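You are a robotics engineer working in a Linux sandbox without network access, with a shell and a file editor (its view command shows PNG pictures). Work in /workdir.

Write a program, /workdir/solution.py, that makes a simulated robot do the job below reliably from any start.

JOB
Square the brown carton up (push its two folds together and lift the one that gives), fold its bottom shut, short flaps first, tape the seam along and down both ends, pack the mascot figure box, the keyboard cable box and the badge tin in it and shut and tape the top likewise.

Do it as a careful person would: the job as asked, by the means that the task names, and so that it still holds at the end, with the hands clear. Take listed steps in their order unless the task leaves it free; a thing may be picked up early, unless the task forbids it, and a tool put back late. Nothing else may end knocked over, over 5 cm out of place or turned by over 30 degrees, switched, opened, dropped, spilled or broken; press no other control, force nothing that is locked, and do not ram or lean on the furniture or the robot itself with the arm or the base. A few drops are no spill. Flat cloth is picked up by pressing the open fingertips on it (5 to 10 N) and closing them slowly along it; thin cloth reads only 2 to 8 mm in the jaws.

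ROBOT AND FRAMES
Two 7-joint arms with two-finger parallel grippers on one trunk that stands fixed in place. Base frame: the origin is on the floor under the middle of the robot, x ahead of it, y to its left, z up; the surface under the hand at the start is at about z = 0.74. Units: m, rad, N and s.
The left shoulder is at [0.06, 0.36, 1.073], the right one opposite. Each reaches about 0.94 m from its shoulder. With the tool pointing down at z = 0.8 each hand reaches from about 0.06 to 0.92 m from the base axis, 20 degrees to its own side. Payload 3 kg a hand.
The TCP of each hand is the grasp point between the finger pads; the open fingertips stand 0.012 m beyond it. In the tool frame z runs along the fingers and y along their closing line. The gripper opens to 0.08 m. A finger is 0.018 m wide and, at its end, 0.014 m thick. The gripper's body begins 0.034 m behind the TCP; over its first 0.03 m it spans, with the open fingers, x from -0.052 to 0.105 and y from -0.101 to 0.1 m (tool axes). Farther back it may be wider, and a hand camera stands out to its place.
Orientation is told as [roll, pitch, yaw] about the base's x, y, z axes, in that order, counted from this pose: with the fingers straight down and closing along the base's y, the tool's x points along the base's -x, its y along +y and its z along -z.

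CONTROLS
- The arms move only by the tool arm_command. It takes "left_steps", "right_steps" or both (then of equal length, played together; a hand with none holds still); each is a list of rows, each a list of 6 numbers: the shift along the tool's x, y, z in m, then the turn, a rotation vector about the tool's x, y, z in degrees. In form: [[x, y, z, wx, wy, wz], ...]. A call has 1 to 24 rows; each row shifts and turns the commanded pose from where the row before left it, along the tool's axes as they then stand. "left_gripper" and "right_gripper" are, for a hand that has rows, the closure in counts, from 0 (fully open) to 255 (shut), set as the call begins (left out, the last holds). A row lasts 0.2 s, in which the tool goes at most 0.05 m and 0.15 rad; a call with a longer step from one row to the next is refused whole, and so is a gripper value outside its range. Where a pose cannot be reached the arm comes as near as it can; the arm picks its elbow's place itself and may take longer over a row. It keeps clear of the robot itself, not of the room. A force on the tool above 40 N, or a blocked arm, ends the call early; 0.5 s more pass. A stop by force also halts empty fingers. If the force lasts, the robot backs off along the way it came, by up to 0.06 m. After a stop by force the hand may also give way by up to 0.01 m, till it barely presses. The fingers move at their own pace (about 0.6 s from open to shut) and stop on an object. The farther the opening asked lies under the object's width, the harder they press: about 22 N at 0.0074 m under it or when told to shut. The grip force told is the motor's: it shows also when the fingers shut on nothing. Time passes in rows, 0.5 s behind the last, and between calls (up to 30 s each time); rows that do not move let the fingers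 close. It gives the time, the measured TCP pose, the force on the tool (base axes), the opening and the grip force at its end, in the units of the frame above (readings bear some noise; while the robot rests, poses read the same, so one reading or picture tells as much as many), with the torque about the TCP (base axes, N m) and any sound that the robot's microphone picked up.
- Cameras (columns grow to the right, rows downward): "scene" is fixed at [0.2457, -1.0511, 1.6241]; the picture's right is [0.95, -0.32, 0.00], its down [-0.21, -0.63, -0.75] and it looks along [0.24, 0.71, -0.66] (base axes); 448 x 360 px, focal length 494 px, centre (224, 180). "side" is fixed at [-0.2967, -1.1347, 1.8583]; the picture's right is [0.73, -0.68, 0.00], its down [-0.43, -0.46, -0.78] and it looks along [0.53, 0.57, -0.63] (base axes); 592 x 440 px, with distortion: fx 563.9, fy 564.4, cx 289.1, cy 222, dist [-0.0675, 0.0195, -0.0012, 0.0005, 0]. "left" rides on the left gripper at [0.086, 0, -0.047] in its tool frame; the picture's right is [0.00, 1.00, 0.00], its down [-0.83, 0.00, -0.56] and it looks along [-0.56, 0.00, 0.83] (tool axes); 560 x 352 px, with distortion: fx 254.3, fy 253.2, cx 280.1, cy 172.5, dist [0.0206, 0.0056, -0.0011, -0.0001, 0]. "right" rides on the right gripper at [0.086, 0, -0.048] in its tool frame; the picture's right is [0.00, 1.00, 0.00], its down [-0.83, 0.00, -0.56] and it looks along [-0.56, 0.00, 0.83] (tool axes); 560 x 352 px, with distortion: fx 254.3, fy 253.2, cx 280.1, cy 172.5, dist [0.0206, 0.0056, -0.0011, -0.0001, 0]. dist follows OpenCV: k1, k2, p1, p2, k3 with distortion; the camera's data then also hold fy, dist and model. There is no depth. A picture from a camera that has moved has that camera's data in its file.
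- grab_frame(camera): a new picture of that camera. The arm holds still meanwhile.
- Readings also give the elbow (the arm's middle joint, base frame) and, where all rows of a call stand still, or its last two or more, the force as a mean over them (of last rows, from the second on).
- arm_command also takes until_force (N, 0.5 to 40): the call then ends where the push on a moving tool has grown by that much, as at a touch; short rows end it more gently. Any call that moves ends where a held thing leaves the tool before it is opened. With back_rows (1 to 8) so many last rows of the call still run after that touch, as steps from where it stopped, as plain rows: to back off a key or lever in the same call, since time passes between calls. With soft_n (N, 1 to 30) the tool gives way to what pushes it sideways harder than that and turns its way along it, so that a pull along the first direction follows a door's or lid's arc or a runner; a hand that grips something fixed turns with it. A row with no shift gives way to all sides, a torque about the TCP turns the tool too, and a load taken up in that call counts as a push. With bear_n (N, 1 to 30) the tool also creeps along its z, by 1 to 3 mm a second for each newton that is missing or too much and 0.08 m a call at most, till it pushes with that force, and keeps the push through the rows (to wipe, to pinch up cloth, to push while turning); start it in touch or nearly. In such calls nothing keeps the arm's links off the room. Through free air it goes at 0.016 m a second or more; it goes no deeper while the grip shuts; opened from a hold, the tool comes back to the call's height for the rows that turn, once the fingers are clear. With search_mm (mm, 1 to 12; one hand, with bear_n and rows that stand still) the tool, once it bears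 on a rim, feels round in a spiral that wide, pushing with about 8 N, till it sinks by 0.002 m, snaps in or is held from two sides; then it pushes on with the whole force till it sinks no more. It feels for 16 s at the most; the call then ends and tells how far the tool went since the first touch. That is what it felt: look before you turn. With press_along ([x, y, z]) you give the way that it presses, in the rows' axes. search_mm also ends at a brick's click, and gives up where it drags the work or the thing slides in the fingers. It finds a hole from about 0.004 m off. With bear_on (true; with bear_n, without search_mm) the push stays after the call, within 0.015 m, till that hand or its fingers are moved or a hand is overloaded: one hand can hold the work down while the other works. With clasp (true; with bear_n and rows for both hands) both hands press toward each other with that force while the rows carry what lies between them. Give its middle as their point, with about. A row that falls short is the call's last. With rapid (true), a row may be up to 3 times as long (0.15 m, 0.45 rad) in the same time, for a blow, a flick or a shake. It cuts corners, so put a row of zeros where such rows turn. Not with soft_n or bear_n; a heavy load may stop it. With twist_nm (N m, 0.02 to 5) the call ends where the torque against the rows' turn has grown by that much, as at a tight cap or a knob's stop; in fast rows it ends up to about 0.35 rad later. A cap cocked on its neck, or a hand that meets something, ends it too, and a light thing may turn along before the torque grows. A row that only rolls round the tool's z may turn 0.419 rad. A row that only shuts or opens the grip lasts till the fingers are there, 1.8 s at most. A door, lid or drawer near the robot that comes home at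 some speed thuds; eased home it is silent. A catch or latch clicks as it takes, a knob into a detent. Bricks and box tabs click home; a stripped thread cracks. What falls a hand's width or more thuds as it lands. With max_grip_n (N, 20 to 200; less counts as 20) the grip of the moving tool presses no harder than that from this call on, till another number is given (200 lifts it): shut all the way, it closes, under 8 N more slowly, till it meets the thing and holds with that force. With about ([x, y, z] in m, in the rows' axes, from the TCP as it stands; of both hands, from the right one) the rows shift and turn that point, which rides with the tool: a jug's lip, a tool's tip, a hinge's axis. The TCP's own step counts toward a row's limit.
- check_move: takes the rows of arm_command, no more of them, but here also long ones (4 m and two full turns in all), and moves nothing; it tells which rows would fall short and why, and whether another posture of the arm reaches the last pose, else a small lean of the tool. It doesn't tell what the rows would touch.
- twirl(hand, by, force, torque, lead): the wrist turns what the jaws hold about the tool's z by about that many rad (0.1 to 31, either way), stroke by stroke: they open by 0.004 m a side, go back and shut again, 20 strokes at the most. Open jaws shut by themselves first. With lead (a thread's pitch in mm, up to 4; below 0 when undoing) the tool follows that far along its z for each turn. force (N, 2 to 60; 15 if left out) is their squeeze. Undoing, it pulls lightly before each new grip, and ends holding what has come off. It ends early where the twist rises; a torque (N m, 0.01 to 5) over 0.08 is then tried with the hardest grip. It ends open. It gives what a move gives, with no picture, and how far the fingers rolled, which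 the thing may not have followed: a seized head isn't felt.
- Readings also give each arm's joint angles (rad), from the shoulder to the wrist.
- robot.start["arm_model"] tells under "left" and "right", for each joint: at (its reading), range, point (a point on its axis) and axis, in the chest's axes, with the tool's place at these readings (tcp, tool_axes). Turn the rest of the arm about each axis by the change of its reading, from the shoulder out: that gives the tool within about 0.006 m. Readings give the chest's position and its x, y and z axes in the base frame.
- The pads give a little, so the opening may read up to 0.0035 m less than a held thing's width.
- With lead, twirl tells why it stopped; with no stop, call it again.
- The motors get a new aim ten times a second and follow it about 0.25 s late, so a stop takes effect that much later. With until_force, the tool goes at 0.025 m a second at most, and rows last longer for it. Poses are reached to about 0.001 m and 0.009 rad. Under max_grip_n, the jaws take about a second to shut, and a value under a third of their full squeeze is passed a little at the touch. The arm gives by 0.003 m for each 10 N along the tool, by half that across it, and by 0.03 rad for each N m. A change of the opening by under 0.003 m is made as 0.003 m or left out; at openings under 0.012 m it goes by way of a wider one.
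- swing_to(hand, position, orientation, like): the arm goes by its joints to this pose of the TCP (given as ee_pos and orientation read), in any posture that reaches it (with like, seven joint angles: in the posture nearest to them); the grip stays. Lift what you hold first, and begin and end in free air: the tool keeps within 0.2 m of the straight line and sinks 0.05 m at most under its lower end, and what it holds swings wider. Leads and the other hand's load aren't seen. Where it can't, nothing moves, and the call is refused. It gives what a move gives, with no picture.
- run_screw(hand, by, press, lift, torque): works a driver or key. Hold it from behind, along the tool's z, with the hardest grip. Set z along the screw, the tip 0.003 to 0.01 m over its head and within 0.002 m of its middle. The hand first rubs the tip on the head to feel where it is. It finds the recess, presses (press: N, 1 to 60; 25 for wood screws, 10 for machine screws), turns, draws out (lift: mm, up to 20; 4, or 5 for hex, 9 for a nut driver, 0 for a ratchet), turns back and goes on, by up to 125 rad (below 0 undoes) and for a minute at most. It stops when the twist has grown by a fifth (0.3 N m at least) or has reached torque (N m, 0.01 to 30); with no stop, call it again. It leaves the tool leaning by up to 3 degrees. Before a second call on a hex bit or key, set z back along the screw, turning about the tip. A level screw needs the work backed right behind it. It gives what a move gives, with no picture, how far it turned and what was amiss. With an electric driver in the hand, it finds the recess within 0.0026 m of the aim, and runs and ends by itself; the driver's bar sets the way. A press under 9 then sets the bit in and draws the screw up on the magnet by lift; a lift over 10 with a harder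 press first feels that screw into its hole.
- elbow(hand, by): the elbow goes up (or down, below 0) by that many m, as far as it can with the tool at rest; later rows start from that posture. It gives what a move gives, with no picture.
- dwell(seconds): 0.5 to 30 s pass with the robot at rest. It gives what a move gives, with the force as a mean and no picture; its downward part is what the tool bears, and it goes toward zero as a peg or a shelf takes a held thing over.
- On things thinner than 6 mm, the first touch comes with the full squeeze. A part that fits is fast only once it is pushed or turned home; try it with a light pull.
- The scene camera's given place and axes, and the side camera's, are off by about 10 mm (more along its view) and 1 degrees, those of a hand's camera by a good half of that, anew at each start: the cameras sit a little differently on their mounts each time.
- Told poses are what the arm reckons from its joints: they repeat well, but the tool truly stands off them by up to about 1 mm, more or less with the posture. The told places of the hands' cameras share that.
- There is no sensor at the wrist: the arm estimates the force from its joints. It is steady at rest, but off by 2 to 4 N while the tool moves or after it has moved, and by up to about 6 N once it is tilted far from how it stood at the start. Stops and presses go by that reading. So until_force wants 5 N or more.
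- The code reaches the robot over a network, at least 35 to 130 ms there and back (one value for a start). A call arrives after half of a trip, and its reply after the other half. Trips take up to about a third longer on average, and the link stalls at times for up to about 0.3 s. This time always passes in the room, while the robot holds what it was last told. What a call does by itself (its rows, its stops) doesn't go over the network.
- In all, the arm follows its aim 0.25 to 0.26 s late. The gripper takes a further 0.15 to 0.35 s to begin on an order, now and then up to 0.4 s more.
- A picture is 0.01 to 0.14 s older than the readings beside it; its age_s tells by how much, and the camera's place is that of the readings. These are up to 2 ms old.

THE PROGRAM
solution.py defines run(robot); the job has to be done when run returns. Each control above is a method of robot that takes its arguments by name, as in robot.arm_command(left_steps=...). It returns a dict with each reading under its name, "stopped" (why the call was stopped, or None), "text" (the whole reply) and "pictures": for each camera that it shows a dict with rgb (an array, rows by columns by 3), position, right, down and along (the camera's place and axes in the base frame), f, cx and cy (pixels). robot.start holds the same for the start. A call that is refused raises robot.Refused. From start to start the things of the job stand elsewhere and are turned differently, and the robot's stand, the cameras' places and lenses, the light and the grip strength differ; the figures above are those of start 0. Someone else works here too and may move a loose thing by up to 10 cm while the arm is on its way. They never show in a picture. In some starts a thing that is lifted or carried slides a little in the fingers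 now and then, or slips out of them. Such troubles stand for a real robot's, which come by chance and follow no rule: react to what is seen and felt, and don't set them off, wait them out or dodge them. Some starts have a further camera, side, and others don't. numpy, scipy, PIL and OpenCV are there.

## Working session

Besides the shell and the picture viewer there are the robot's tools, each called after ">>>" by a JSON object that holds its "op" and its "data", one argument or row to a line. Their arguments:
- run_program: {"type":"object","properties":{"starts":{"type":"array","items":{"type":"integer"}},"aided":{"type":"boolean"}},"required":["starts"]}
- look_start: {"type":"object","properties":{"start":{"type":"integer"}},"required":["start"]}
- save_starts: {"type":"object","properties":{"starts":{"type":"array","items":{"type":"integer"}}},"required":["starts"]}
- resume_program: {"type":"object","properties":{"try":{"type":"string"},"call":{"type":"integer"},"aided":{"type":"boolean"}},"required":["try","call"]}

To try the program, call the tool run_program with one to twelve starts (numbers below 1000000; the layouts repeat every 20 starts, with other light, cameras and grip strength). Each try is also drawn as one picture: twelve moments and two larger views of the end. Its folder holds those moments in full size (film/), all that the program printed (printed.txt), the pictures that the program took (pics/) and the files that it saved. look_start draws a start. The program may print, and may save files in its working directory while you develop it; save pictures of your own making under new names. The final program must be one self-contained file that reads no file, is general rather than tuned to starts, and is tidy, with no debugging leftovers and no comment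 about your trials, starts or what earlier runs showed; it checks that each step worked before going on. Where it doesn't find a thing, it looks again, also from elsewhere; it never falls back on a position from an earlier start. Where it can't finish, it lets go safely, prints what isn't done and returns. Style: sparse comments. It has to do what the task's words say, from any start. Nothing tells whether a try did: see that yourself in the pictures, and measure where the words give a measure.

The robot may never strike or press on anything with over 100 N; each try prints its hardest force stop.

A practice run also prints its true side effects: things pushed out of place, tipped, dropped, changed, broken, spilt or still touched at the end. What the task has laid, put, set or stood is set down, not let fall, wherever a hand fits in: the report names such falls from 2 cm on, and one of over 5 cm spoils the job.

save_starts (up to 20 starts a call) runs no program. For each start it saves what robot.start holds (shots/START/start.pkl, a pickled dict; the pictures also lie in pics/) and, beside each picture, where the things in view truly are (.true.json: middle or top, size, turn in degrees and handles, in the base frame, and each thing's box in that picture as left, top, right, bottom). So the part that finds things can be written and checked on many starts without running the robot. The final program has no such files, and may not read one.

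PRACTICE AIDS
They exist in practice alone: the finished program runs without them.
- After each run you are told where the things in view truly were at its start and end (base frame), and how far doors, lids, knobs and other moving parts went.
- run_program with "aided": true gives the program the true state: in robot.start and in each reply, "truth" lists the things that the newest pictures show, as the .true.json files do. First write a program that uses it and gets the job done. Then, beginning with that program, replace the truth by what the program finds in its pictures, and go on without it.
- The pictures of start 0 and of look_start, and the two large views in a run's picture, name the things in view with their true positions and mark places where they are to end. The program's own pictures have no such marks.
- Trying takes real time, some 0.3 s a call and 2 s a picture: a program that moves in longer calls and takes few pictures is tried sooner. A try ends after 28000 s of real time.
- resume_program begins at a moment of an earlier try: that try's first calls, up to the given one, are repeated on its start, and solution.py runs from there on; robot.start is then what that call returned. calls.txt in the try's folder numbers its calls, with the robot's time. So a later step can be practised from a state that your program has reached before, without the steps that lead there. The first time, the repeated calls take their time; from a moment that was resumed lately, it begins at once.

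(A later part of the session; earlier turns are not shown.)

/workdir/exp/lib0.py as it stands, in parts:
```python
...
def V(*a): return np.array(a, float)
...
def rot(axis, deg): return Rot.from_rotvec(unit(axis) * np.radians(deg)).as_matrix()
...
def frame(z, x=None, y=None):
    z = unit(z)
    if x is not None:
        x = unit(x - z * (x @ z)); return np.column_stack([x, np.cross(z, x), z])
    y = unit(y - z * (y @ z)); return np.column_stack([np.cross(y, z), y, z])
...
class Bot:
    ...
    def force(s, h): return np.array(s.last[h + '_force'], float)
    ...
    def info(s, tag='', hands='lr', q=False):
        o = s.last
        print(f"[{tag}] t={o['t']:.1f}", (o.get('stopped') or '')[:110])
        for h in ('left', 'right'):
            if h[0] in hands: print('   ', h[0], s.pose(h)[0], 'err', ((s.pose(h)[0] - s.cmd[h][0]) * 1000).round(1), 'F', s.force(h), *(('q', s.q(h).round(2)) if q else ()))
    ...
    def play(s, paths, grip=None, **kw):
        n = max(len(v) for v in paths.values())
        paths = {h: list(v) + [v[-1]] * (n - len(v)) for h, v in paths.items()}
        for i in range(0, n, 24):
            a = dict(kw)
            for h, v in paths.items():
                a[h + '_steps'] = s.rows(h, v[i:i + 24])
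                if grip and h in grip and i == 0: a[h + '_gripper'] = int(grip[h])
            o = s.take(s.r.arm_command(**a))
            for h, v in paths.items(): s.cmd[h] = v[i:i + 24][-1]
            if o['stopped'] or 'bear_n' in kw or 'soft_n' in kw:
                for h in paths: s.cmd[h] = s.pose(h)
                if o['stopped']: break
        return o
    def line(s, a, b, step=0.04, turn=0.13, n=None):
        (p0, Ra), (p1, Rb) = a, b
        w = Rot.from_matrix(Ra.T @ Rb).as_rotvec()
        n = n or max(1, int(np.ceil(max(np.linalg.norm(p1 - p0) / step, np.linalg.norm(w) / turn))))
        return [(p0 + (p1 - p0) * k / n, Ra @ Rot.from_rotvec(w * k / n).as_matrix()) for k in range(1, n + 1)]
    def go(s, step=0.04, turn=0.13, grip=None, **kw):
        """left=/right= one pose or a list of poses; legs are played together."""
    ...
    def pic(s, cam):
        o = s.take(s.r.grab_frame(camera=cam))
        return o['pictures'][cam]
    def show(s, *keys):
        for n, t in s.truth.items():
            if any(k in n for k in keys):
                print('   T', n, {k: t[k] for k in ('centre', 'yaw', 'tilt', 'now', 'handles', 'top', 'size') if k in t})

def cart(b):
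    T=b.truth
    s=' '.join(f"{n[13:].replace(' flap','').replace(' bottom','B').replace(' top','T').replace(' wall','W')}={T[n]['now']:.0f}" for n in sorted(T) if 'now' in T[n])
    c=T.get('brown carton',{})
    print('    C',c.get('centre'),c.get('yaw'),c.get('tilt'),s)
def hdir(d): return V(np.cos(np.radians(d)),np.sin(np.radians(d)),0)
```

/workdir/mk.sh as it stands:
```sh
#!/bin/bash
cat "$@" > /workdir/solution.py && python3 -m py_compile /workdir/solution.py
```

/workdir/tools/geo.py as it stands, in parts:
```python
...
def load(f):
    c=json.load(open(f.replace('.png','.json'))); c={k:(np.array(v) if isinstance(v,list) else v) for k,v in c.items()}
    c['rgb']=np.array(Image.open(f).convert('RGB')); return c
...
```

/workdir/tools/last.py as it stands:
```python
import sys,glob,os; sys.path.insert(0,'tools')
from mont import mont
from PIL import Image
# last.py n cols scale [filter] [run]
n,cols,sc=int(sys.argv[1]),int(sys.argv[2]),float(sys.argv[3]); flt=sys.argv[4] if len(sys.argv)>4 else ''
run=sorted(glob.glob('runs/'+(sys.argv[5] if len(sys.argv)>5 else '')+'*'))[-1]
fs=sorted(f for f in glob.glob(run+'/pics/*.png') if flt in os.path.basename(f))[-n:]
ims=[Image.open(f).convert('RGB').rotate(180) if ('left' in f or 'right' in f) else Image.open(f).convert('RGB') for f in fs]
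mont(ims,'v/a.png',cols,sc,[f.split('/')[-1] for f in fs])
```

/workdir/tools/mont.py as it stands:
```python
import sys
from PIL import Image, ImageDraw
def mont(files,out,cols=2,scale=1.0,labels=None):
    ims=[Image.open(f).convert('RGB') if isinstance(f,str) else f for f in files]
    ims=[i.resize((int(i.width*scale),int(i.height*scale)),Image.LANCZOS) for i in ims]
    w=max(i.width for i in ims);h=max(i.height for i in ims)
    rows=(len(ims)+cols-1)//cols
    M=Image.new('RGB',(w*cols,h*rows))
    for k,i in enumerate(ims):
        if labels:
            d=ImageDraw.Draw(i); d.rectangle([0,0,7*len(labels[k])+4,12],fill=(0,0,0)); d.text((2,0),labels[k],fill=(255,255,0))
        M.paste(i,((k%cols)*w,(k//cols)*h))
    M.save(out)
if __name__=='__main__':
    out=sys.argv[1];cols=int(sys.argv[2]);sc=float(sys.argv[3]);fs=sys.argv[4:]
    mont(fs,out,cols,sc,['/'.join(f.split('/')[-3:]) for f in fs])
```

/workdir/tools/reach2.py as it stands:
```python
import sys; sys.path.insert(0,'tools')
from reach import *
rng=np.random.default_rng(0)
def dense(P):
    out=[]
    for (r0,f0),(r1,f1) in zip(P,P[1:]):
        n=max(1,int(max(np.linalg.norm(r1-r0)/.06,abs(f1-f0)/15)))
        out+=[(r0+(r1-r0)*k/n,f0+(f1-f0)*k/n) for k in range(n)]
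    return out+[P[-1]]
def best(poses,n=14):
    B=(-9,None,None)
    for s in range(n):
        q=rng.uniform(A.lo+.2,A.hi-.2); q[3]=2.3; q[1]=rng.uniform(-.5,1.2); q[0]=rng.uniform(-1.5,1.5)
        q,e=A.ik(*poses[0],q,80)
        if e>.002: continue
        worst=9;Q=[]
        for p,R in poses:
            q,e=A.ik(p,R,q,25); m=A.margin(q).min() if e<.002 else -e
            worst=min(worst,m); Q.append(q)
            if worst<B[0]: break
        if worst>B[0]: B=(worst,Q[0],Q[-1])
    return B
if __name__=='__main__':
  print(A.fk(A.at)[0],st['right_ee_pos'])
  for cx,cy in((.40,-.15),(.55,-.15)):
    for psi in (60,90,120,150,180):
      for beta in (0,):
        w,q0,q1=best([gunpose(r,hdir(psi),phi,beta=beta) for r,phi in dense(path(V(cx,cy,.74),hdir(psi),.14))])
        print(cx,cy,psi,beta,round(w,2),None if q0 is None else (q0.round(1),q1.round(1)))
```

View /workdir/v/a.png

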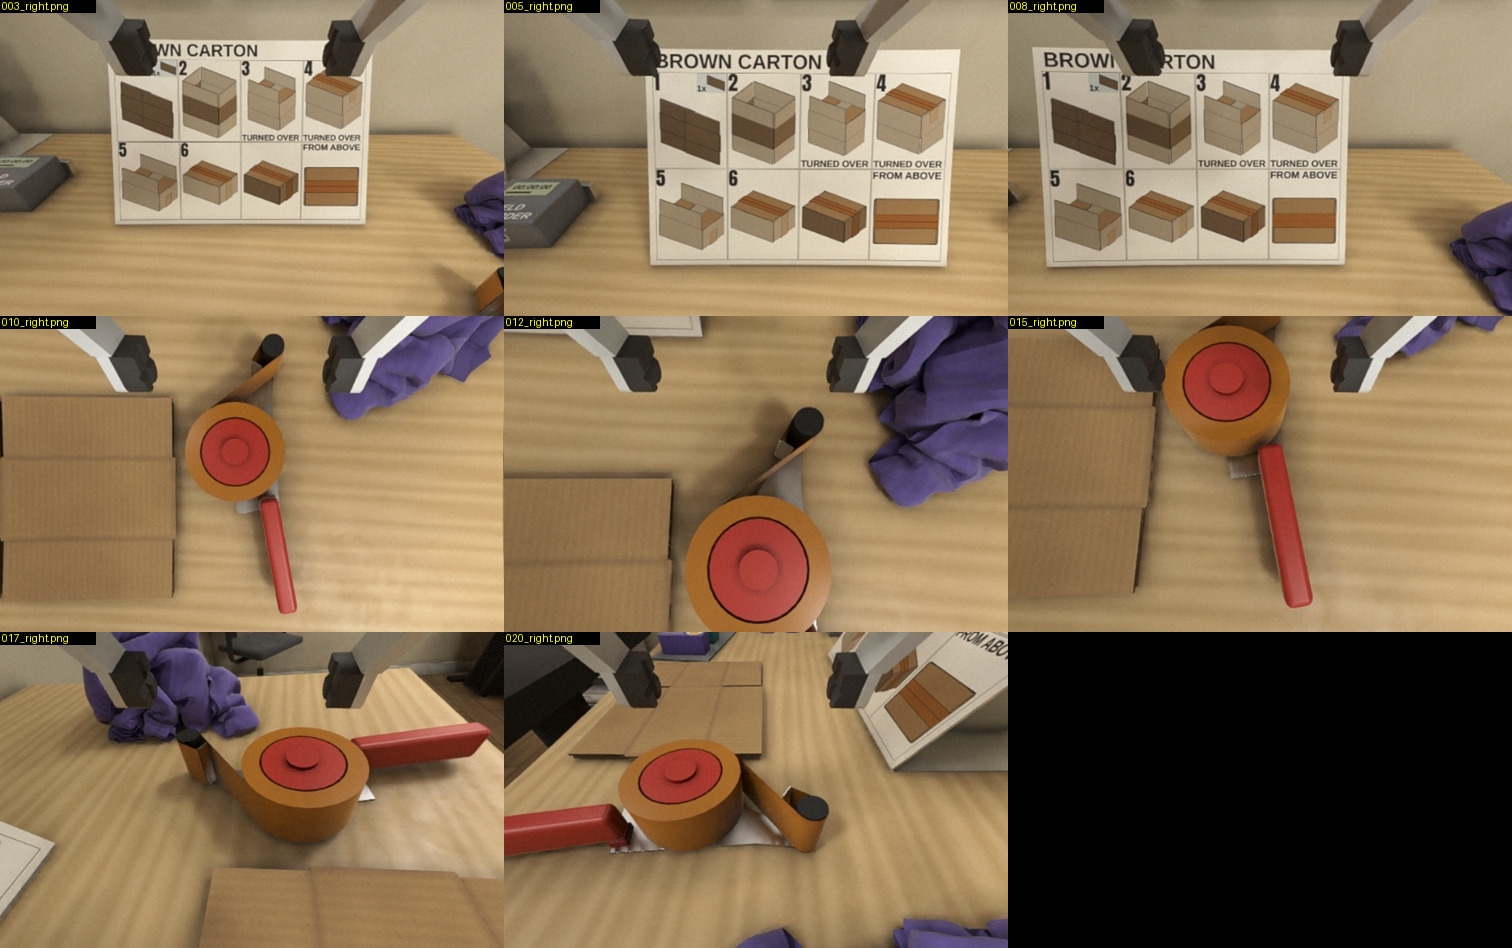

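View /workdir/v/map.png

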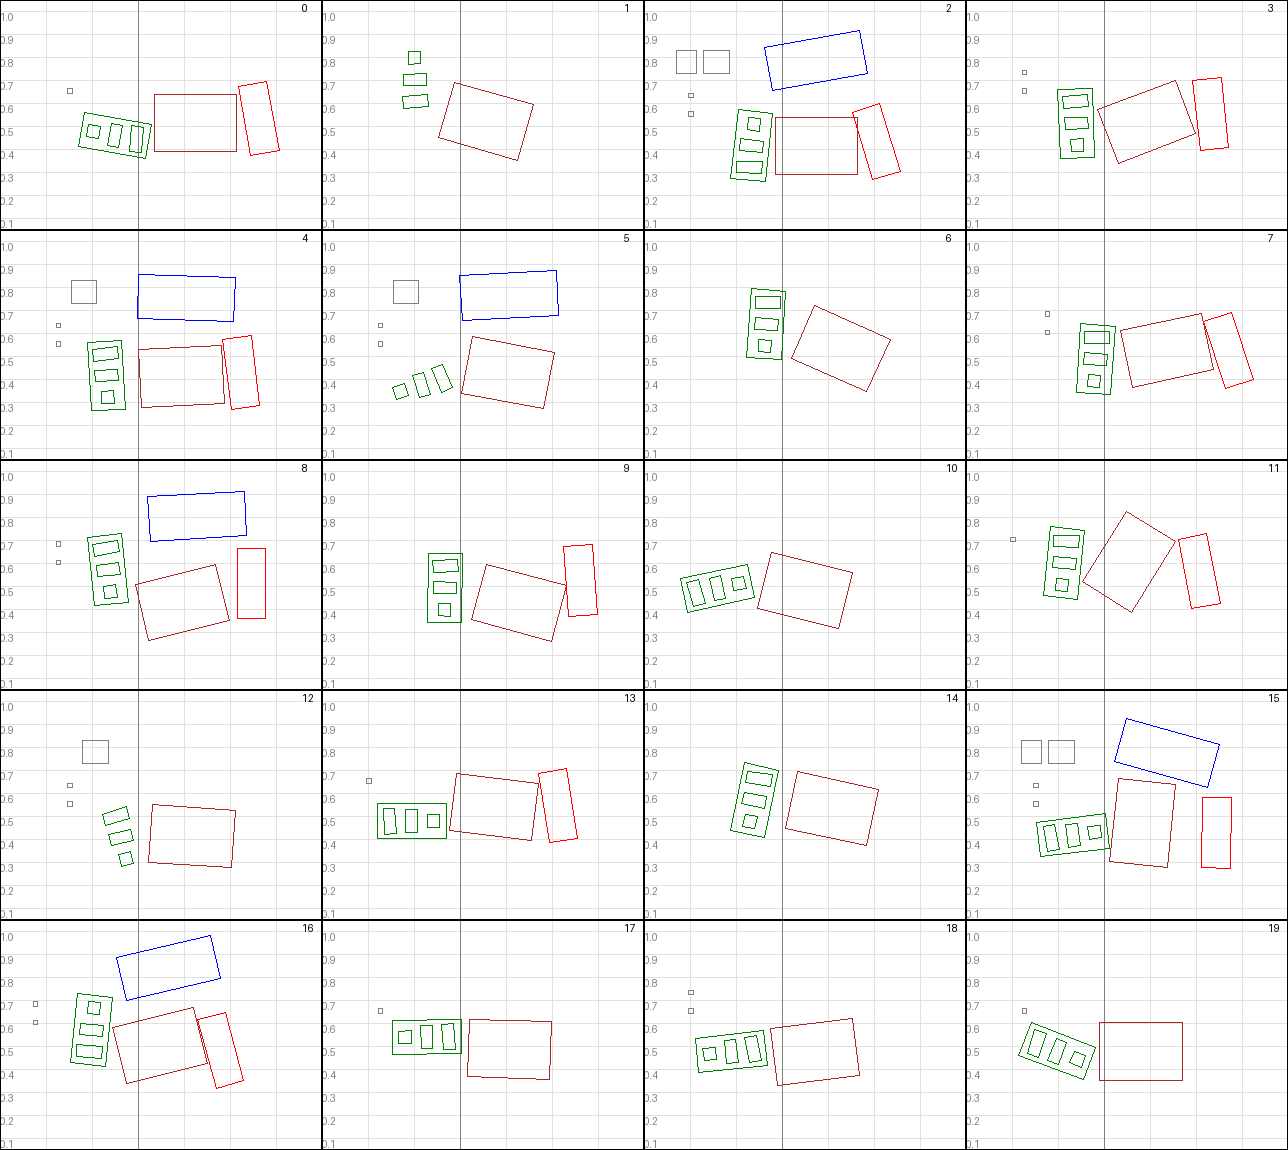

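```bash
cd /workdir
cat > exp/e14.py <<'E'
def run(robot):
    b = Bot(robot)
    t={'top':[0.367,-0.13,0.818],'yaw':-76}; a=hdir(t['yaw']); bb=np.cross(Z,a)
    c=V(*t['top'])+0.045*bb; c[2]=0.7433
    B0=c+0.105*a
    def folds(al,rho):
        return B0+0.21*(-np.cos(np.radians(rho))*a+np.sin(np.radians(rho))*Z), B0+0.15*(np.cos(np.radians(al-rho))*a+np.sin(np.radians(al-rho))*Z)
    def state(al,rho,tl,tr,pre,sh):
        L,R=folds(al,rho)
        RL=rot(bb,-tl)@frame(-Z,x=-a); RR=rot(bb,tr)@frame(-Z,x=a)
        r=0.0033*min(1,al/60)
        return (L+RL@V(0.009,0,-0.010)+(pre-r)*a,RL),(R+RR@V(0.009,0,-0.009)-(pre-r)*a,RR)
    def play(S,tag): b.play({'left':[s[0] for s in S],'right':[s[1] for s in S]}); b.info(tag); cart(b)
    def path(k0,k1,n):
        play([state(*(np.array(k0)+(np.array(k1)-k0)*x)) for x in np.linspace(0,1,n+1)[1:]],k1[0]); return k1
    k=[128,54,27,10,0,0]; b.cmd['left'],b.cmd['right']=state(*k); b.pic('side')
    for k1,n in (([133,52,38,25,0,0],4),([135,45.6,50,45,0.003,0],6)):
        k=path(k,k1,n)
    S0=state(*k); M=sum(folds(135,45.6))/2
    def st(kap,h,op=0):
        K=rot(-a,kap); m=V(M[0],M[1],0.74+h)
        return tuple((m+K@(p-M)+s*op*a,K@R) for (p,R),s in zip(S0,(-1,1)))
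    play([st(0,h) for h in (.16,.175,.195)]+[st(x,.21) for x in np.linspace(0,45,8)],'45'); b.pic('side')
    play([st(x,.21) for x in np.linspace(45,90,8)[1:]]+[st(90,h) for h in (.18,.15,.135,.13,.126)],'90'); b.pic('side'); b.pic('scene'); b.info(q=True)
    play([st(90,.126,x) for x in (.002,.005,.012,.02,.03,.04,.05,.06,.07,.08,.09)],'open'); b.pic('side')
    play([st(90,h,.095) for h in (.16,.2,.24,.28)],'up'); b.pic('side'); b.pic('scene')
    b.show('bottom flap')
E
./mk.sh exp/lib0.py exp/e14.py
```

```text
(no output)
```

>>> {"op": "resume_program", "data": {
  "try": "019_start8",
  "call": 42,
  "aided": true
}}

```text
start 8: the program ran to its end; ended at 77 s after 13 calls; force stops 0; side effects: none; picture: runs/022_start8/film.png
truly, at the start (base frame, m): mascot figure box middle [0.667, 0.139, 0.767], turned -80.0 degrees; brown carton inside top [0.367, -0.13, 0.818], turned -76.0 degrees; keyboard cable box middle [0.573, 0.13, 0.762], turned -84.0 degrees; badge tin middle [0.478, 0.12, 0.761], turned -84.0 degrees; prize board middle [0.573, 0.13, 0.743], turned -84.0 degrees; brown carton back top flap middle [0.533, -0.243, 0.751], turned to 0.0 degrees (shut 90.0, open 0.0); brown carton back wall middle [0.447, -0.264, 0.751], turned to 178.0 degrees (shut 90.0, open 0.0); brown carton left top flap middle [0.485, -0.069, 0.748], turned to 0.0 degrees (shut 90.0, open 0.0); purple lead middle [0.605, 0.345, 0.743]; brown carton front top flap middle [0.496, -0.097, 0.742], turned to 0.0 degrees (shut 90.0, open 0.0); brown carton back bottom flap middle [0.361, -0.286, 0.751], turned to 0.0 degrees (shut 90.0, open 0.0); brown carton right bottom flap middle [0.372, -0.314, 0.744], turned to -0.0 degrees (shut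 90.0, open 0.0); brown carton left wall middle [0.403, -0.09, 0.748], turned to 2.0 degrees (shut 90.0, open 0.0); blue lead middle [0.684, 0.345, 0.743]; red tape gun middle [0.513, -0.494, 0.769], turned 0.0 degrees; carton leaflet middle [0.805, -0.258, 0.873], turned -87.0 degrees
truly, at the end (base frame, m): brown carton middle [0.341, -0.13, 0.866], turned -115.0 degrees; mascot figure box middle [0.667, 0.139, 0.767], turned -80.0 degrees; badge tin middle [0.478, 0.12, 0.761], turned -84.0 degrees; brown carton left bottom flap middle [0.46, -0.055, 0.951], turned to 0.0 degrees (shut 90.0, open 0.0); brown carton right bottom flap middle [0.37, -0.249, 0.951], turned to -0.0 degrees (shut 90.0, open 0.0); brown carton back bottom flap middle [0.489, -0.173, 0.955], turned to 0.0 degrees (shut 90.0, open 0.0); brown carton front bottom flap middle [0.341, -0.13, 0.955], turned to 0.1 degrees (shut 90.0, open 0.0); brown carton left wall middle [0.46, -0.055, 0.866], turned to 98.6 degrees (shut 90.0, open 0.0); brown carton right wall middle [0.37, -0.249, 0.866], turned to 98.6 degrees (shut 90.0, open 0.0); brown carton back wall middle [0.489, -0.173, 0.866], turned to 81.4 degrees (shut 90.0, open 0.0); brown carton right top flap middle [0.37, -0.249, 0.782], turned to -0.0 degrees (shut 90.0, open 0.0); brown carton left top flap middle [0.46, -0.055, 0.782], turned to 0.0 degrees (shut 90.0, open 0.0); brown carton back top flap middle [0.489, -0.173, 0.778], turned to 0.0 degrees (shut 90.0, open 0.0); brown carton front top flap middle [0.342, -0.13, 0.778], turned to 0.7 degrees (shut 90.0, open 0.0); red tape gun middle [0.513, -0.494, 0.769], turned 0.0 degrees; prize board middle [0.573, 0.13, 0.743], turned -84.0 degrees
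truly, parts that move: brown carton back top flap turns from 90 (shut) to 0 (open) degrees: 0 at the start, 0 to 0.3 on the way, 0 at the end; brown carton back wall turns from 90 (shut) to 0 (open) degrees: 178 at the start, 45 to 178 on the way, 81.4 at the end; brown carton left top flap turns from 90 (shut) to 0 (open) degrees: 0 at the start, 0 to 0 on the way, 0 at the end; brown carton front top flap turns from 90 (shut) to 0 (open) degrees: 0 at the start, 0 to 0.7 on the way, 0.7 at the end; brown carton back bottom flap turns from 90 (shut) to 0 (open) degrees: 0 at the start, 0 to 0 on the way, 0 at the end; brown carton right bottom flap turns from 90 (shut) to 0 (open) degrees: -0 at the start, -0 to -0 on the way, -0 at the end; brown carton left wall turns from 90 (shut) to 0 (open) degrees: 2 at the start, 2 to 135 on the way, 98.6 at the end; brown carton right wall turns from 90 (shut) to 0 (open) degrees: 127.6 at the start, 98.6 to 135 on the way, 98.6 at the end
[133] t=63.8 
    l [ 0.3989 -0.081   0.9119] err [-1.9 -1.5  0.8] F [-2.2  2.9  1.3]
    r [ 0.4433 -0.2602  0.8934] err [-2.1 -1.6 -2.4] F [ 2.3 -1.8 -2.4]
    C [0.418, -0.157, 0.824] -76.0 53 backB=0 backT=0 backW=47 frontB=0 frontT=0 leftB=0 leftT=0 leftW=133 rightB=-0 rightT=-0 rightW=133
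[135] t=65.6 
    l [ 0.3949 -0.0635  0.8939] err [-2.3  1.6  1. ] F [-4.8  8.5 -0.5]
    r [ 0.4387 -0.2407  0.8925] err [-0.9 -5.5 -0.8] F [ 4.6 -9.8 -0.2]
    C [0.416, -0.148, 0.817] -76.0 46 backB=0 backT=0 backW=45 frontB=0 frontT=0 leftB=0 leftT=0 leftW=135 rightB=-0 rightT=-0 rightW=135
[45] t=68.6 
    l [ 0.3961 -0.064   0.95  ] err [-0.8  1.2  0.3] F [-3.8  7.7 -2. ]
    r [ 0.439  -0.2396  0.9484] err [-0.6 -4.4 -1.6] F [ 3.7 -7.9 -0.6]
    C [0.363, -0.16, 0.894] -114.0 62 backB=0 backT=0 backW=45 frontB=0 frontT=0 leftB=0 leftT=0 leftW=135 rightB=-0 rightT=-0 rightW=135
[90] t=71.8 
    l [ 0.3959 -0.0639  0.8667] err [-0.9  1.3  0.7] F [-2.7 11.1  2.5]
    r [ 0.439  -0.2395  0.8652] err [-0.6 -4.3 -0.8] F [ 4.3 -4.6  6.5]
    C [0.341, -0.166, 0.866] -123.0 90 backB=0 backT=0 backW=45 frontB=0 frontT=0 leftB=0 leftT=0 leftW=135 rightB=-0 rightT=-0 rightW=135
[] t=71.8 
    l [ 0.3959 -0.0639  0.8667] err [-0.9  1.3  0.7] F [-2.7 11.1  2.5] q [-0.72  1.51  1.19  2.28  0.4   0.54 -0.68]
    r [ 0.439  -0.2395  0.8652] err [-0.6 -4.3 -0.8] F [ 4.3 -4.6  6.5] q [ 0.08  0.78 -0.1   1.84  0.63  2.05 -1.33]
[open] t=74.9 
    l [0.374  0.0207 0.8658] err [-1.  -1.4 -0.2] F [-2.5 -0.4 -1.3]
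    r [ 0.4588 -0.3244  0.8636] err [-2.5 -1.9 -2.4] F [1.2 3.7 0.4]
    C [0.341, -0.13, 0.866] -115.0 90 backB=0 backT=0 backW=81 frontB=0 frontT=1 leftB=0 leftT=0 leftW=99 rightB=-0 rightT=-0 rightW=99
[up] t=76.7 
    l [0.3722 0.026  1.0196] err [-1.6 -1.  -0.4] F [-1.   2.2 -2.1]
    r [ 0.4603 -0.329   1.0184] err [-2.3 -1.7 -1.6] F [1.  2.1 0.7]
    C [0.341, -0.13, 0.866] -115.0 90 backB=0 backT=0 backW=81 frontB=0 frontT=1 leftB=0 leftT=0 leftW=99 rightB=-0 rightT=-0 rightW=99
   T brown carton left bottom flap {'centre': [0.46, -0.055, 0.951], 'now': 0.0, 'handles': [[0.483, -0.061, 0.981]]}
   T brown carton right bottom flap {'centre': [0.37, -0.249, 0.951], 'now': -0.0, 'handles': [[0.347, -0.242, 0.981]]}
   T brown carton back bottom flap {'centre': [0.489, -0.173, 0.955], 'now': 0.0, 'handles': [[0.474, -0.204, 0.985]]}
   T brown carton front bottom flap {'centre': [0.341, -0.13, 0.955], 'now': 0.1, 'handles': [[0.356, -0.099, 0.985]]}
```

```bash
cd /workdir; python3 tools/last.py 6 3 0.9 "s"; cat runs/022_start8/calls.txt | tail -15 | cut -c1-100
```

```text
41 59.9 s arm_command
42 62.2 s arm_command
43 62.3 s grab_frame
44 63.8 s arm_command
45 65.6 s arm_command
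46 68.6 s arm_command
47 68.7 s grab_frame
48 71.8 s arm_command
49 71.9 s grab_frame
50 72.1 s grab_frame
51 74.9 s arm_command
52 75.1 s grab_frame
53 76.7 s arm_command
54 76.8 s grab_frame
55 77.0 s grab_frame
```

View /workdir/v/a.png

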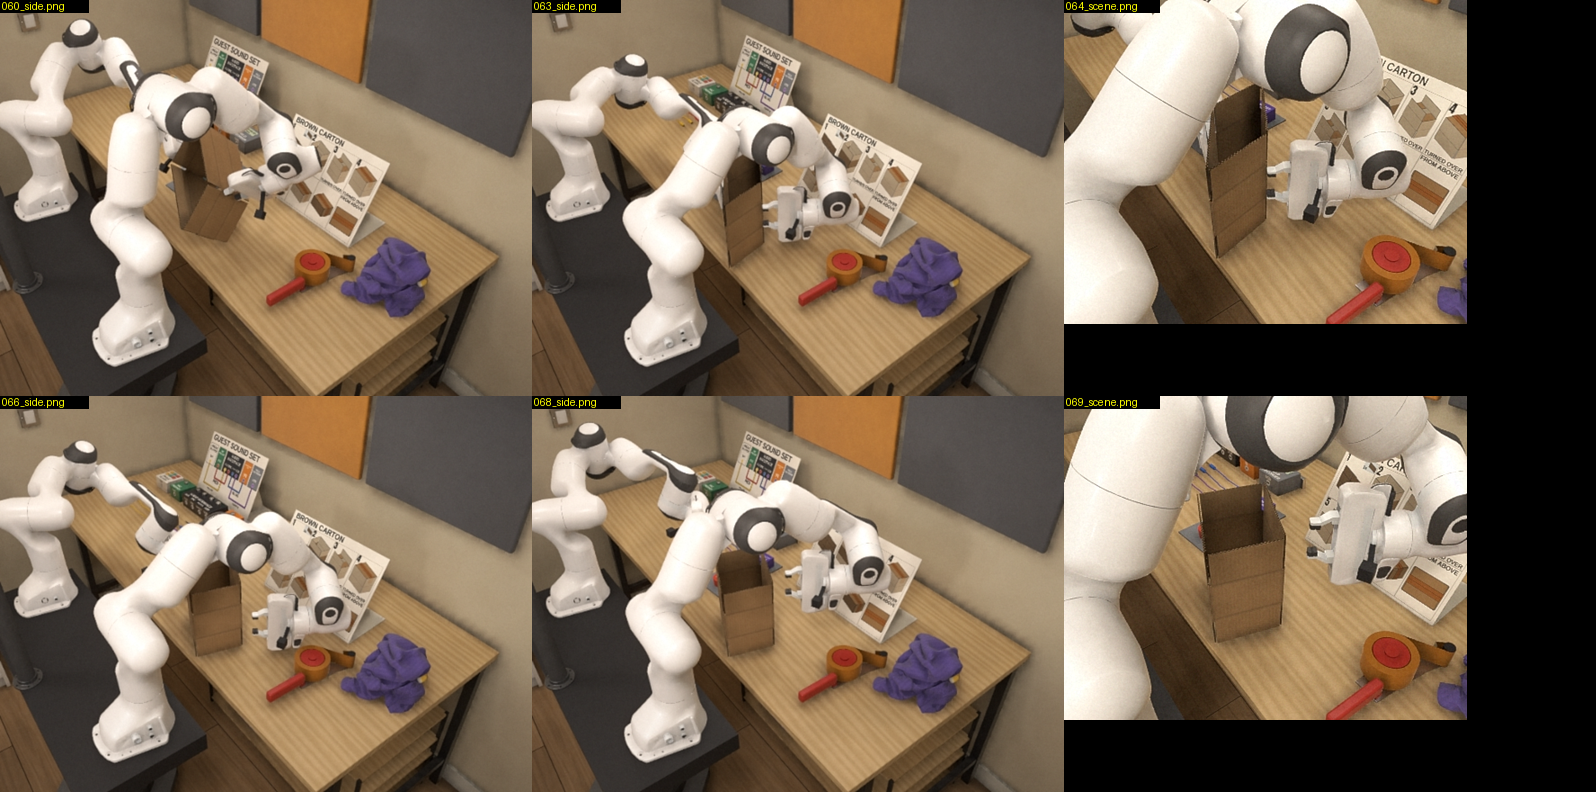

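```bash
cd /workdir
cat > exp/e15.py <<'E'
def run(robot):
    b = Bot(robot)
    C=V(0.415,-0.152,0.913); e=hdir(-115); n=np.cross(Z,e)
    R=frame(-Z,y=-e)
    def play(S,tag): b.play({'left':[s[0] for s in S],'right':[s[1] for s in S]}); print(tag,b.force('left'),b.force('right'),(b.last['stopped'] or '')[:60]); cart(b)
    def short(d,h,tau=10):
        out=[]
        for s in (-1,1):
            Rh=rot(n,s*tau)@R
            P=C+s*(0.107-d)*e+h*Z
            out.append((P-Rh@V(0,s*0.04,0.012),Rh))
        return out
    l,r=short(-0.035,0.13)
    b.go(left=[(b.cmd['left'][0]+0.08*Z-0.03*e,None),l],right=[(b.cmd['right'][0]+0.08*Z+0.03*e,None),r],grip={'left':0,'right':0}); b.info('above',q=True)
    l,r=short(-0.03,0.045); b.go(left=l,right=r); b.pic('side')
    play([short(d,.045) for d in np.linspace(-.03,.022,7)],'in'); b.pic('side')
    play([short(.022,h) for h in np.linspace(.04,.002,6)],'flat'); b.pic('side')
    play([short(.022,h) for h in np.linspace(0,-.018,5)],'over'); b.pic('side'); b.pic('left')
    play([short(.022,h) for h in np.linspace(-.01,.06,6)]+[short(0,.12)],'off'); b.pic('side'); b.pic('left'); b.pic('scene')
E
./mk.sh exp/lib0.py exp/e15.py
```

```text
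(no output)
```

>>> {"op": "resume_program", "data": {
  "try": "022_start8",
  "call": 55,
  "aided": true
}}

```text
start 8: the program crashed; ended at 89 s after 11 calls; force stops 0; side effects: prize carton left bottom is still touched; prize carton right bottom is still touched; picture: runs/023_start8/film.png
truly, at the start (base frame, m): mascot figure box middle [0.667, 0.139, 0.767], turned -80.0 degrees; brown carton inside top [0.367, -0.13, 0.818], turned -76.0 degrees; keyboard cable box middle [0.573, 0.13, 0.762], turned -84.0 degrees; badge tin middle [0.478, 0.12, 0.761], turned -84.0 degrees; prize board middle [0.573, 0.13, 0.743], turned -84.0 degrees; brown carton back top flap middle [0.533, -0.243, 0.751], turned to 0.0 degrees (shut 90.0, open 0.0); brown carton back wall middle [0.447, -0.264, 0.751], turned to 178.0 degrees (shut 90.0, open 0.0); brown carton left top flap middle [0.485, -0.069, 0.748], turned to 0.0 degrees (shut 90.0, open 0.0); purple lead middle [0.605, 0.345, 0.743]; brown carton front top flap middle [0.496, -0.097, 0.742], turned to 0.0 degrees (shut 90.0, open 0.0); brown carton back bottom flap middle [0.361, -0.286, 0.751], turned to 0.0 degrees (shut 90.0, open 0.0); brown carton right bottom flap middle [0.372, -0.314, 0.744], turned to -0.0 degrees (shut 90.0, open 0.0); brown carton left wall middle [0.403, -0.09, 0.748], turned to 2.0 degrees (shut 90.0, open 0.0); blue lead middle [0.684, 0.345, 0.743]; red tape gun middle [0.513, -0.494, 0.769], turned 0.0 degrees; carton leaflet middle [0.805, -0.258, 0.873], turned -87.0 degrees
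truly, at the end (base frame, m): brown carton middle [0.348, -0.116, 0.866], turned -115.0 degrees; mascot figure box middle [0.667, 0.139, 0.767], turned -80.0 degrees; keyboard cable box middle [0.573, 0.13, 0.762], turned -84.0 degrees; badge tin middle [0.478, 0.12, 0.761], turned -84.0 degrees; brown carton left wall middle [0.462, -0.052, 0.866], turned to 89.5 degrees (shut 90.0, open 0.0); brown carton right wall middle [0.372, -0.246, 0.866], turned to 89.5 degrees (shut 90.0, open 0.0); brown carton left bottom flap middle [0.448, -0.081, 0.893], turned to 121.5 degrees (shut 90.0, open 0.0); brown carton right bottom flap middle [0.384, -0.219, 0.888], turned to 131.1 degrees (shut 90.0, open 0.0); brown carton left top flap middle [0.462, -0.052, 0.782], turned to 0.0 degrees (shut 90.0, open 0.0); brown carton right top flap middle [0.372, -0.245, 0.781], turned to -0.0 degrees (shut 90.0, open 0.0); brown carton back wall middle [0.487, -0.181, 0.866], turned to 90.5 degrees (shut 90.0, open 0.0); brown carton back bottom flap middle [0.487, -0.181, 0.955], turned to 0.0 degrees (shut 90.0, open 0.0); brown carton front bottom flap middle [0.348, -0.116, 0.955], turned to 0.1 degrees (shut 90.0, open 0.0); brown carton back top flap middle [0.486, -0.181, 0.778], turned to 0.4 degrees (shut 90.0, open 0.0); brown carton front top flap middle [0.348, -0.116, 0.778], turned to 0.4 degrees (shut 90.0, open 0.0); prize board middle [0.573, 0.13, 0.743], turned -84.0 degrees
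truly, parts that move: brown carton back top flap turns from 90 (shut) to 0 (open) degrees: 0 at the start, 0 to 0.4 on the way, 0.4 at the end; brown carton back wall turns from 90 (shut) to 0 (open) degrees: 178 at the start, 45 to 178 on the way, 90.5 at the end; brown carton left top flap turns from 90 (shut) to 0 (open) degrees: 0 at the start, 0 to 0 on the way, 0 at the end; brown carton front top flap turns from 90 (shut) to 0 (open) degrees: 0 at the start, 0 to 0.7 on the way, 0.4 at the end; brown carton back bottom flap turns from 90 (shut) to 0 (open) degrees: 0 at the start, 0 to 0 on the way, 0 at the end; brown carton right bottom flap turns from 90 (shut) to 0 (open) degrees: -0 at the start, -0 to 131.1 on the way, 131.1 at the end; brown carton left wall turns from 90 (shut) to 0 (open) degrees: 2 at the start, 2 to 135 on the way, 89.5 at the end; brown carton right wall turns from 90 (shut) to 0 (open) degrees: 127.6 at the start, 89.5 to 135 on the way, 89.5 at the end
[above] t=81.2 
    l [0.4933 0.0142 1.0479] err [ 0.8 -0.1  0. ] F [-2.6  0.8  0.7] q [-0.74  0.15  1.4   2.11  0.03  0.97  0.2 ]
    r [ 0.3383 -0.3191  1.048 ] err [ 0.8 -0.8  0.1] F [ 4.3  2.4 -0.3] q [-0.14 -0.96  0.2   2.92  0.36  1.13  0.27]
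in [-0.8  3.6 -0.4] [-2.6 -3.6 -0.8] 
    C [0.347, -0.116, 0.868] -115.0 90 backB=0 backT=0 backW=90 frontB=0 frontT=1 leftB=41 leftT=0 leftW=90 rightB=37 rightT=-0 rightW=90
flat [-1.8 -2.2  7.9] [2.4 3.5 8. ] 
    C [0.347, -0.116, 0.866] -115.0 90 backB=0 backT=0 backW=90 frontB=0 frontT=1 leftB=81 leftT=0 leftW=90 rightB=79 rightT=-0 rightW=90
over [-1.5 -1.6  6.2] [0.7 2.6 6.9] 
    C [0.347, -0.116, 0.866] -115.0 90 backB=0 backT=0 backW=90 frontB=0 frontT=0 leftB=122 leftT=0 leftW=90 rightB=131 rightT=-0 rightW=90
Traceback (most recent call last):
  File "solution.py", line 131, in run
    play([short(.022,h) for h in np.linspace(-.01,.06,6)]+[short(0,.12)],'off'); b.pic('side'); b.pic('left'); b.pic('scene')
    ~~~~^^^^^^^^^^^^^^^^^^^^^^^^^^^^^^^^^^^^^^^^^^^^^^^^^^^^^^^^^^^^^^^^^^^^^^^
  File "solution.py", line 117, in play
    def play(S,tag): b.play({'left':[s[0] for s in S],'right':[s[1] for s in S]}); print(tag,b.force('left'),b.force('right'),(b.last['stopped'] or '')[:60]); cart(b)
                     ~~~~~~^^^^^^^^^^^^^^^^^^^^^^^^^^^^^^^^^^^^^^^^^^^^^^^^^^^^^^
  File "solution.py", line 70, in play
    o = s.take(s.r.arm_command(**a))
               ~~~~~~~~~~~~~~~^^^^^
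Refused: row 7 steps farther than a row can; nothing moved
```

```bash
cd /workdir
python3 - <<'E'
s=open('exp/lib0.py').read()
s=s.replace("""        paths = {h: list(v) + [v[-1]] * (n - len(v)) for h, v in paths.items()}
""","""        paths = {h: list(v) + [v[-1]] * (n - len(v)) for h, v in paths.items()}
        fine = {h: [] for h in paths}; at = {h: s.cmd[h] for h in paths}
        for k in range(n):
            m = max(len(s.line(at[h], v[k], 0.046, 0.14)) for h, v in paths.items())
            for h, v in paths.items(): fine[h] += s.line(at[h], v[k], n=m); at[h] = v[k]
        paths = fine; n = max(len(v) for v in paths.values())
""")
open('exp/lib0.py','w').write(s)
E
tail -4 runs/023_start8/calls.txt
cat > exp/e16.py <<'E'
def run(robot):
    b = Bot(robot)
    C=V(0.417,-0.149,0.913); e=hdir(-115); n=np.cross(Z,e)
    R=frame(-Z,y=-e)
    def play(S,tag): b.play({'left':[s[0] for s in S],'right':[s[1] for s in S]}); print(tag,b.force('left'),b.force('right'),(b.last['stopped'] or '')[:60]); cart(b)
    def short(d,h,tau=10):
        out=[]
        for s in (-1,1):
            Rh=rot(n,s*tau)@R
            P=C+s*(0.107-d)*e+h*Z
            out.append((P-Rh@V(0,s*0.04,0.012),Rh))
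        return out
    play([short(.022,h) for h in np.linspace(-.01,.06,6)]+[short(0,.13)],'off'); b.pic('side'); b.pic('left')
    def long(d,h,tau=20):
        out=[]
        for s in (-1,1):
            Rh=rot(e,-s*tau)@frame(-Z,x=s*n)
            P=C+s*(0.077-d)*n+(h+.004)*Z
            out.append((P-Rh@V(0,0,0.012),Rh))
        return out
    l,r=long(-0.04,0.13)
    p=b.cmd['right'][0]+0.1*n+0.02*Z
    b.go(right=[(p,rot(Z,60)@R),(r[0]+0.1*e,rot(Z,150)@R),(r[0]+0.08*e,r[1])],left=[(None,None),(None,None),(l[0]-.08*e,l[1])],grip={'left':100,'right':100}); b.info('q',q=True)
    play([long(-.04,.13),long(-.03,.05)],'ready'); b.info('q',q=True); b.pic('side')
    play([long(d,.05) for d in np.linspace(-.03,.03,7)],'in')
    play([long(.03+.01*x,.05*(1-x)+.002) for x in np.linspace(0,1,8)],'flat'); b.pic('side'); b.pic('scene')
    play([long(.04,h) for h in (0,-.002,-.004)],'press')
    play([long(.04,h) for h in np.linspace(0,.08,6)],'off'); b.pic('side'); b.pic('scene')
E
./mk.sh exp/lib0.py exp/e16.py
```

```text
62 87.0 s grab_frame
63 88.8 s arm_command
64 88.9 s grab_frame
65 89.1 s grab_frame
```

>>> {"op": "resume_program", "data": {
  "try": "023_start8",
  "call": 65,
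  "aided": true
}}

```text
start 8: the program ran to its end; ended at 106 s after 15 calls; force stops 4, the hardest at 58 N; side effects: prize carton back bottom is still touched; prize carton front bottom is still touched; picture: runs/024_start8/film.png
truly, at the start (base frame, m): mascot figure box middle [0.667, 0.139, 0.767], turned -80.0 degrees; brown carton inside top [0.367, -0.13, 0.818], turned -76.0 degrees; keyboard cable box middle [0.573, 0.13, 0.762], turned -84.0 degrees; badge tin middle [0.478, 0.12, 0.761], turned -84.0 degrees; prize board middle [0.573, 0.13, 0.743], turned -84.0 degrees; brown carton back top flap middle [0.533, -0.243, 0.751], turned to 0.0 degrees (shut 90.0, open 0.0); brown carton back wall middle [0.447, -0.264, 0.751], turned to 178.0 degrees (shut 90.0, open 0.0); brown carton left top flap middle [0.485, -0.069, 0.748], turned to 0.0 degrees (shut 90.0, open 0.0); purple lead middle [0.605, 0.345, 0.743]; brown carton front top flap middle [0.496, -0.097, 0.742], turned to 0.0 degrees (shut 90.0, open 0.0); brown carton back bottom flap middle [0.361, -0.286, 0.751], turned to 0.0 degrees (shut 90.0, open 0.0); brown carton right bottom flap middle [0.372, -0.314, 0.744], turned to -0.0 degrees (shut 90.0, open 0.0); brown carton left wall middle [0.403, -0.09, 0.748], turned to 2.0 degrees (shut 90.0, open 0.0); blue lead middle [0.684, 0.345, 0.743]; red tape gun middle [0.513, -0.494, 0.769], turned 0.0 degrees; carton leaflet middle [0.805, -0.258, 0.873], turned -87.0 degrees
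truly, at the end (base frame, m): brown carton middle [0.356, -0.117, 0.866], turned -116.0 degrees; mascot figure box middle [0.667, 0.139, 0.767], turned -80.0 degrees; brown carton inside top [0.424, -0.151, 0.912], turned -116.0 degrees; keyboard cable box middle [0.573, 0.13, 0.762], turned -84.0 degrees; badge tin middle [0.478, 0.12, 0.761], turned -84.0 degrees; brown carton back bottom flap middle [0.489, -0.183, 0.956], turned to 6.5 degrees (shut 90.0, open 0.0); brown carton front bottom flap middle [0.357, -0.118, 0.955], turned to 3.8 degrees (shut 90.0, open 0.0); brown carton back wall middle [0.493, -0.185, 0.868], turned to 90.4 degrees (shut 90.0, open 0.0); brown carton right bottom flap middle [0.393, -0.215, 0.928], turned to 68.7 degrees (shut 90.0, open 0.0); brown carton left bottom flap middle [0.456, -0.086, 0.931], turned to 63.6 degrees (shut 90.0, open 0.0); brown carton right wall middle [0.378, -0.247, 0.867], turned to 89.6 degrees (shut 90.0, open 0.0); brown carton front top flap middle [0.356, -0.118, 0.778], turned to 0.2 degrees (shut 90.0, open 0.0); brown carton left wall middle [0.471, -0.055, 0.867], turned to 89.6 degrees (shut 90.0, open 0.0); brown carton back top flap middle [0.493, -0.185, 0.779], turned to 1.1 degrees (shut 90.0, open 0.0); brown carton right top flap middle [0.378, -0.248, 0.782], turned to -0.0 degrees (shut 90.0, open 0.0); brown carton left top flap middle [0.472, -0.056, 0.782], turned to 0.0 degrees (shut 90.0, open 0.0)
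truly, parts that move: brown carton back top flap turns from 90 (shut) to 0 (open) degrees: 0 at the start, 0 to 1.4 on the way, 1.1 at the end; brown carton back wall turns from 90 (shut) to 0 (open) degrees: 178 at the start, 81.4 to 178 on the way, 90.4 at the end; brown carton left top flap turns from 90 (shut) to 0 (open) degrees: 0 at the start, 0 to 0 on the way, 0 at the end; brown carton front top flap turns from 90 (shut) to 0 (open) degrees: 0 at the start, -0.3 to 1 on the way, 0.2 at the end; brown carton back bottom flap turns from 90 (shut) to 0 (open) degrees: 0 at the start, 0 to 6.5 on the way, 6.5 at the end; brown carton right bottom flap turns from 90 (shut) to 0 (open) degrees: -0 at the start, -0 to 131.1 on the way, 68.7 at the end; brown carton left wall turns from 90 (shut) to 0 (open) degrees: 2 at the start, 2 to 98.6 on the way, 89.6 at the end; brown carton left bottom flap turns from 90 (shut) to 0 (open) degrees: 0 at the start, 0 to 121.5 on the way, 63.6 at the end
off [-1.3  0.3 -1.4] [-0.2  0.8 -1.5] 
    C [0.347, -0.115, 0.866] -114.0 90 backB=0 backT=0 backW=91 frontB=0 frontT=0 leftB=64 leftT=0 leftW=89 rightB=69 rightT=-0 rightW=89
[q] t=98.6 
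    l [ 0.3408 -0.0255  1.0553] err [-0.3 -0.2 -3. ] F [-1.6 -1.1  0. ] q [-0.14 -0.69  1.11  2.52  0.66  0.74  0.07]
    r [ 0.4931 -0.273   1.0558] err [ 0.2 -0.3 -2.5] F [2.5 0.8 0.2] q [-0.06 -0.12  0.18  2.21  0.2   1.36 -2.66]
ready [-0.6 -2.6 -0.6] [ 0.3  1.3 -0.6] 
    C [0.347, -0.115, 0.866] -114.0 90 backB=0 backT=0 backW=91 frontB=0 frontT=0 leftB=64 leftT=0 leftW=89 rightB=69 rightT=-0 rightW=89
[q] t=100.2 
    l [ 0.3159 -0.1021  0.9752] err [-0.4 -0.1 -3.1] F [-0.6 -2.6 -0.6] q [-0.44 -0.59  1.58  2.42  0.68  0.56  0.22]
    r [ 0.517  -0.1966  0.9754] err [-0.7 -0.6 -2.9] F [ 0.3  1.3 -0.6] q [ 0.02  0.09  0.25  2.19  0.22  1.15 -2.54]
in [-5.1 -1.3 -1.3] [ 5.   2.2 -0.8] stopped in row 7 (left hand): the force on the tool passed i
    C [0.35, -0.116, 0.866] -115.0 90 backB=6 backT=1 backW=90 frontB=5 frontT=-0 leftB=64 leftT=0 leftW=90 rightB=69 rightT=-0 rightW=90
flat [-5.5  1.4 -0.2] [ 4.7  0.4 -0.3] stopped in row 2 (left hand): the force on the tool passed i
    C [0.349, -0.115, 0.866] -115.0 90 backB=6 backT=1 backW=90 frontB=5 frontT=1 leftB=64 leftT=0 leftW=90 rightB=69 rightT=-0 rightW=90
press [-3.6  0.3 -1.1] [ 6.3 -1.4 -1.4] stopped in row 2 (right hand): the force on the tool passed 
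    C [0.354, -0.117, 0.866] -116.0 90 backB=6 backT=1 backW=90 frontB=5 frontT=0 leftB=64 leftT=0 leftW=90 rightB=69 rightT=-0 rightW=90
off [-4.4 -0.8 -0.6] [ 6.1 -1.1  0.2] stopped in row 2 (right hand): the force on the tool passed 
    C [0.356, -0.118, 0.866] -116.0 90 backB=6 backT=1 backW=90 frontB=4 frontT=0 leftB=64 leftT=0 leftW=90 rightB=69 rightT=-0 rightW=90
```

```bash
cd /workdir
cat tools/reach3.py; python3 - <<'E'
import pickle
s=pickle.load(open('/workdir/shots/8/start.pkl','rb'))
import numpy as np
np.set_printoptions(precision=3,suppress=True)
for h in ('left','right'):
    m=s['arm_model'][h]; print(h); print(np.array(m['range']).T); print(np.array(m['point'])); print(np.array(m['axis'])); print(m['at'])
E
```

```text
import sys; sys.path.insert(0,'tools')
from reach2 import *
F=np.diag([-1.,-1,1])
for beta,ug,flip in ((0,-.045,1),(28,-.045,1),(28,-.045,0),(60,-.14,1),(90,-.14,1),(90,-.14,0)):
  for cx,cy in((.40,-.12),(.52,-.12)):
    out=[]
    for psi in ((90,120,150,180) if beta<50 else (90,135,180,225,270,0)):
        P=[gunpose(r,hdir(psi),phi,ug=ug,beta=beta) for r,phi in dense(path(V(cx,cy,.74),hdir(psi),.14))]
        if flip: P=[(p,R@F) for p,R in P]
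        w,q0,q1=best(P,12); out.append(f'{psi}:{w:.2f}')
    print(beta,flip,cx,cy,out)
left
[[-2.862 -1.728 -2.862  0.105 -2.862 -0.576 -3.648]
 [ 2.862  1.728  2.862  3.037  2.862  3.124  2.077]]
[[0.06  0.36  0.   ]
 [0.06  0.36  0.   ]
 [0.068 0.357 0.316]
 [0.142 0.322 0.314]
 [0.451 0.174 0.121]
 [0.451 0.174 0.121]
 [0.53  0.137 0.014]]
[[ 0.     0.    -1.   ]
 [ 0.343  0.94   0.   ]
 [-0.024  0.009 -1.   ]
 [ 0.429  0.903 -0.002]
 [-0.676  0.323  0.663]
 [ 0.431  0.902 -0.   ]
 [ 0.001 -0.     1.   ]]
[0.34959, 0.02548, 0.09407, 2.2698, -0.00314, 0.84736, 0.44611]
right
[[-2.862 -1.728 -2.862  0.105 -2.862 -0.576 -3.648]
 [ 2.862  1.728  2.862  3.037  2.862  3.124  2.077]]
[[ 0.06  -0.36   0.   ]
 [ 0.06  -0.36   0.   ]
 [-0.03  -0.367  0.303]
 [ 0.048 -0.354  0.326]
 [ 0.415 -0.299  0.197]
 [ 0.415 -0.299  0.197]
 [ 0.502 -0.287  0.09 ]]
[[ 0.     0.     1.   ]
 [-0.08   0.997  0.   ]
 [-0.285 -0.023  0.958]
 [-0.156  0.988 -0.023]
 [ 0.846  0.122 -0.519]
 [-0.142  0.99   0.001]
 [-0.001  0.001 -1.   ]]
[0.08029, -0.28972, 0.07994, 2.40576, 0.02758, 1.02608, 0.14329]
```

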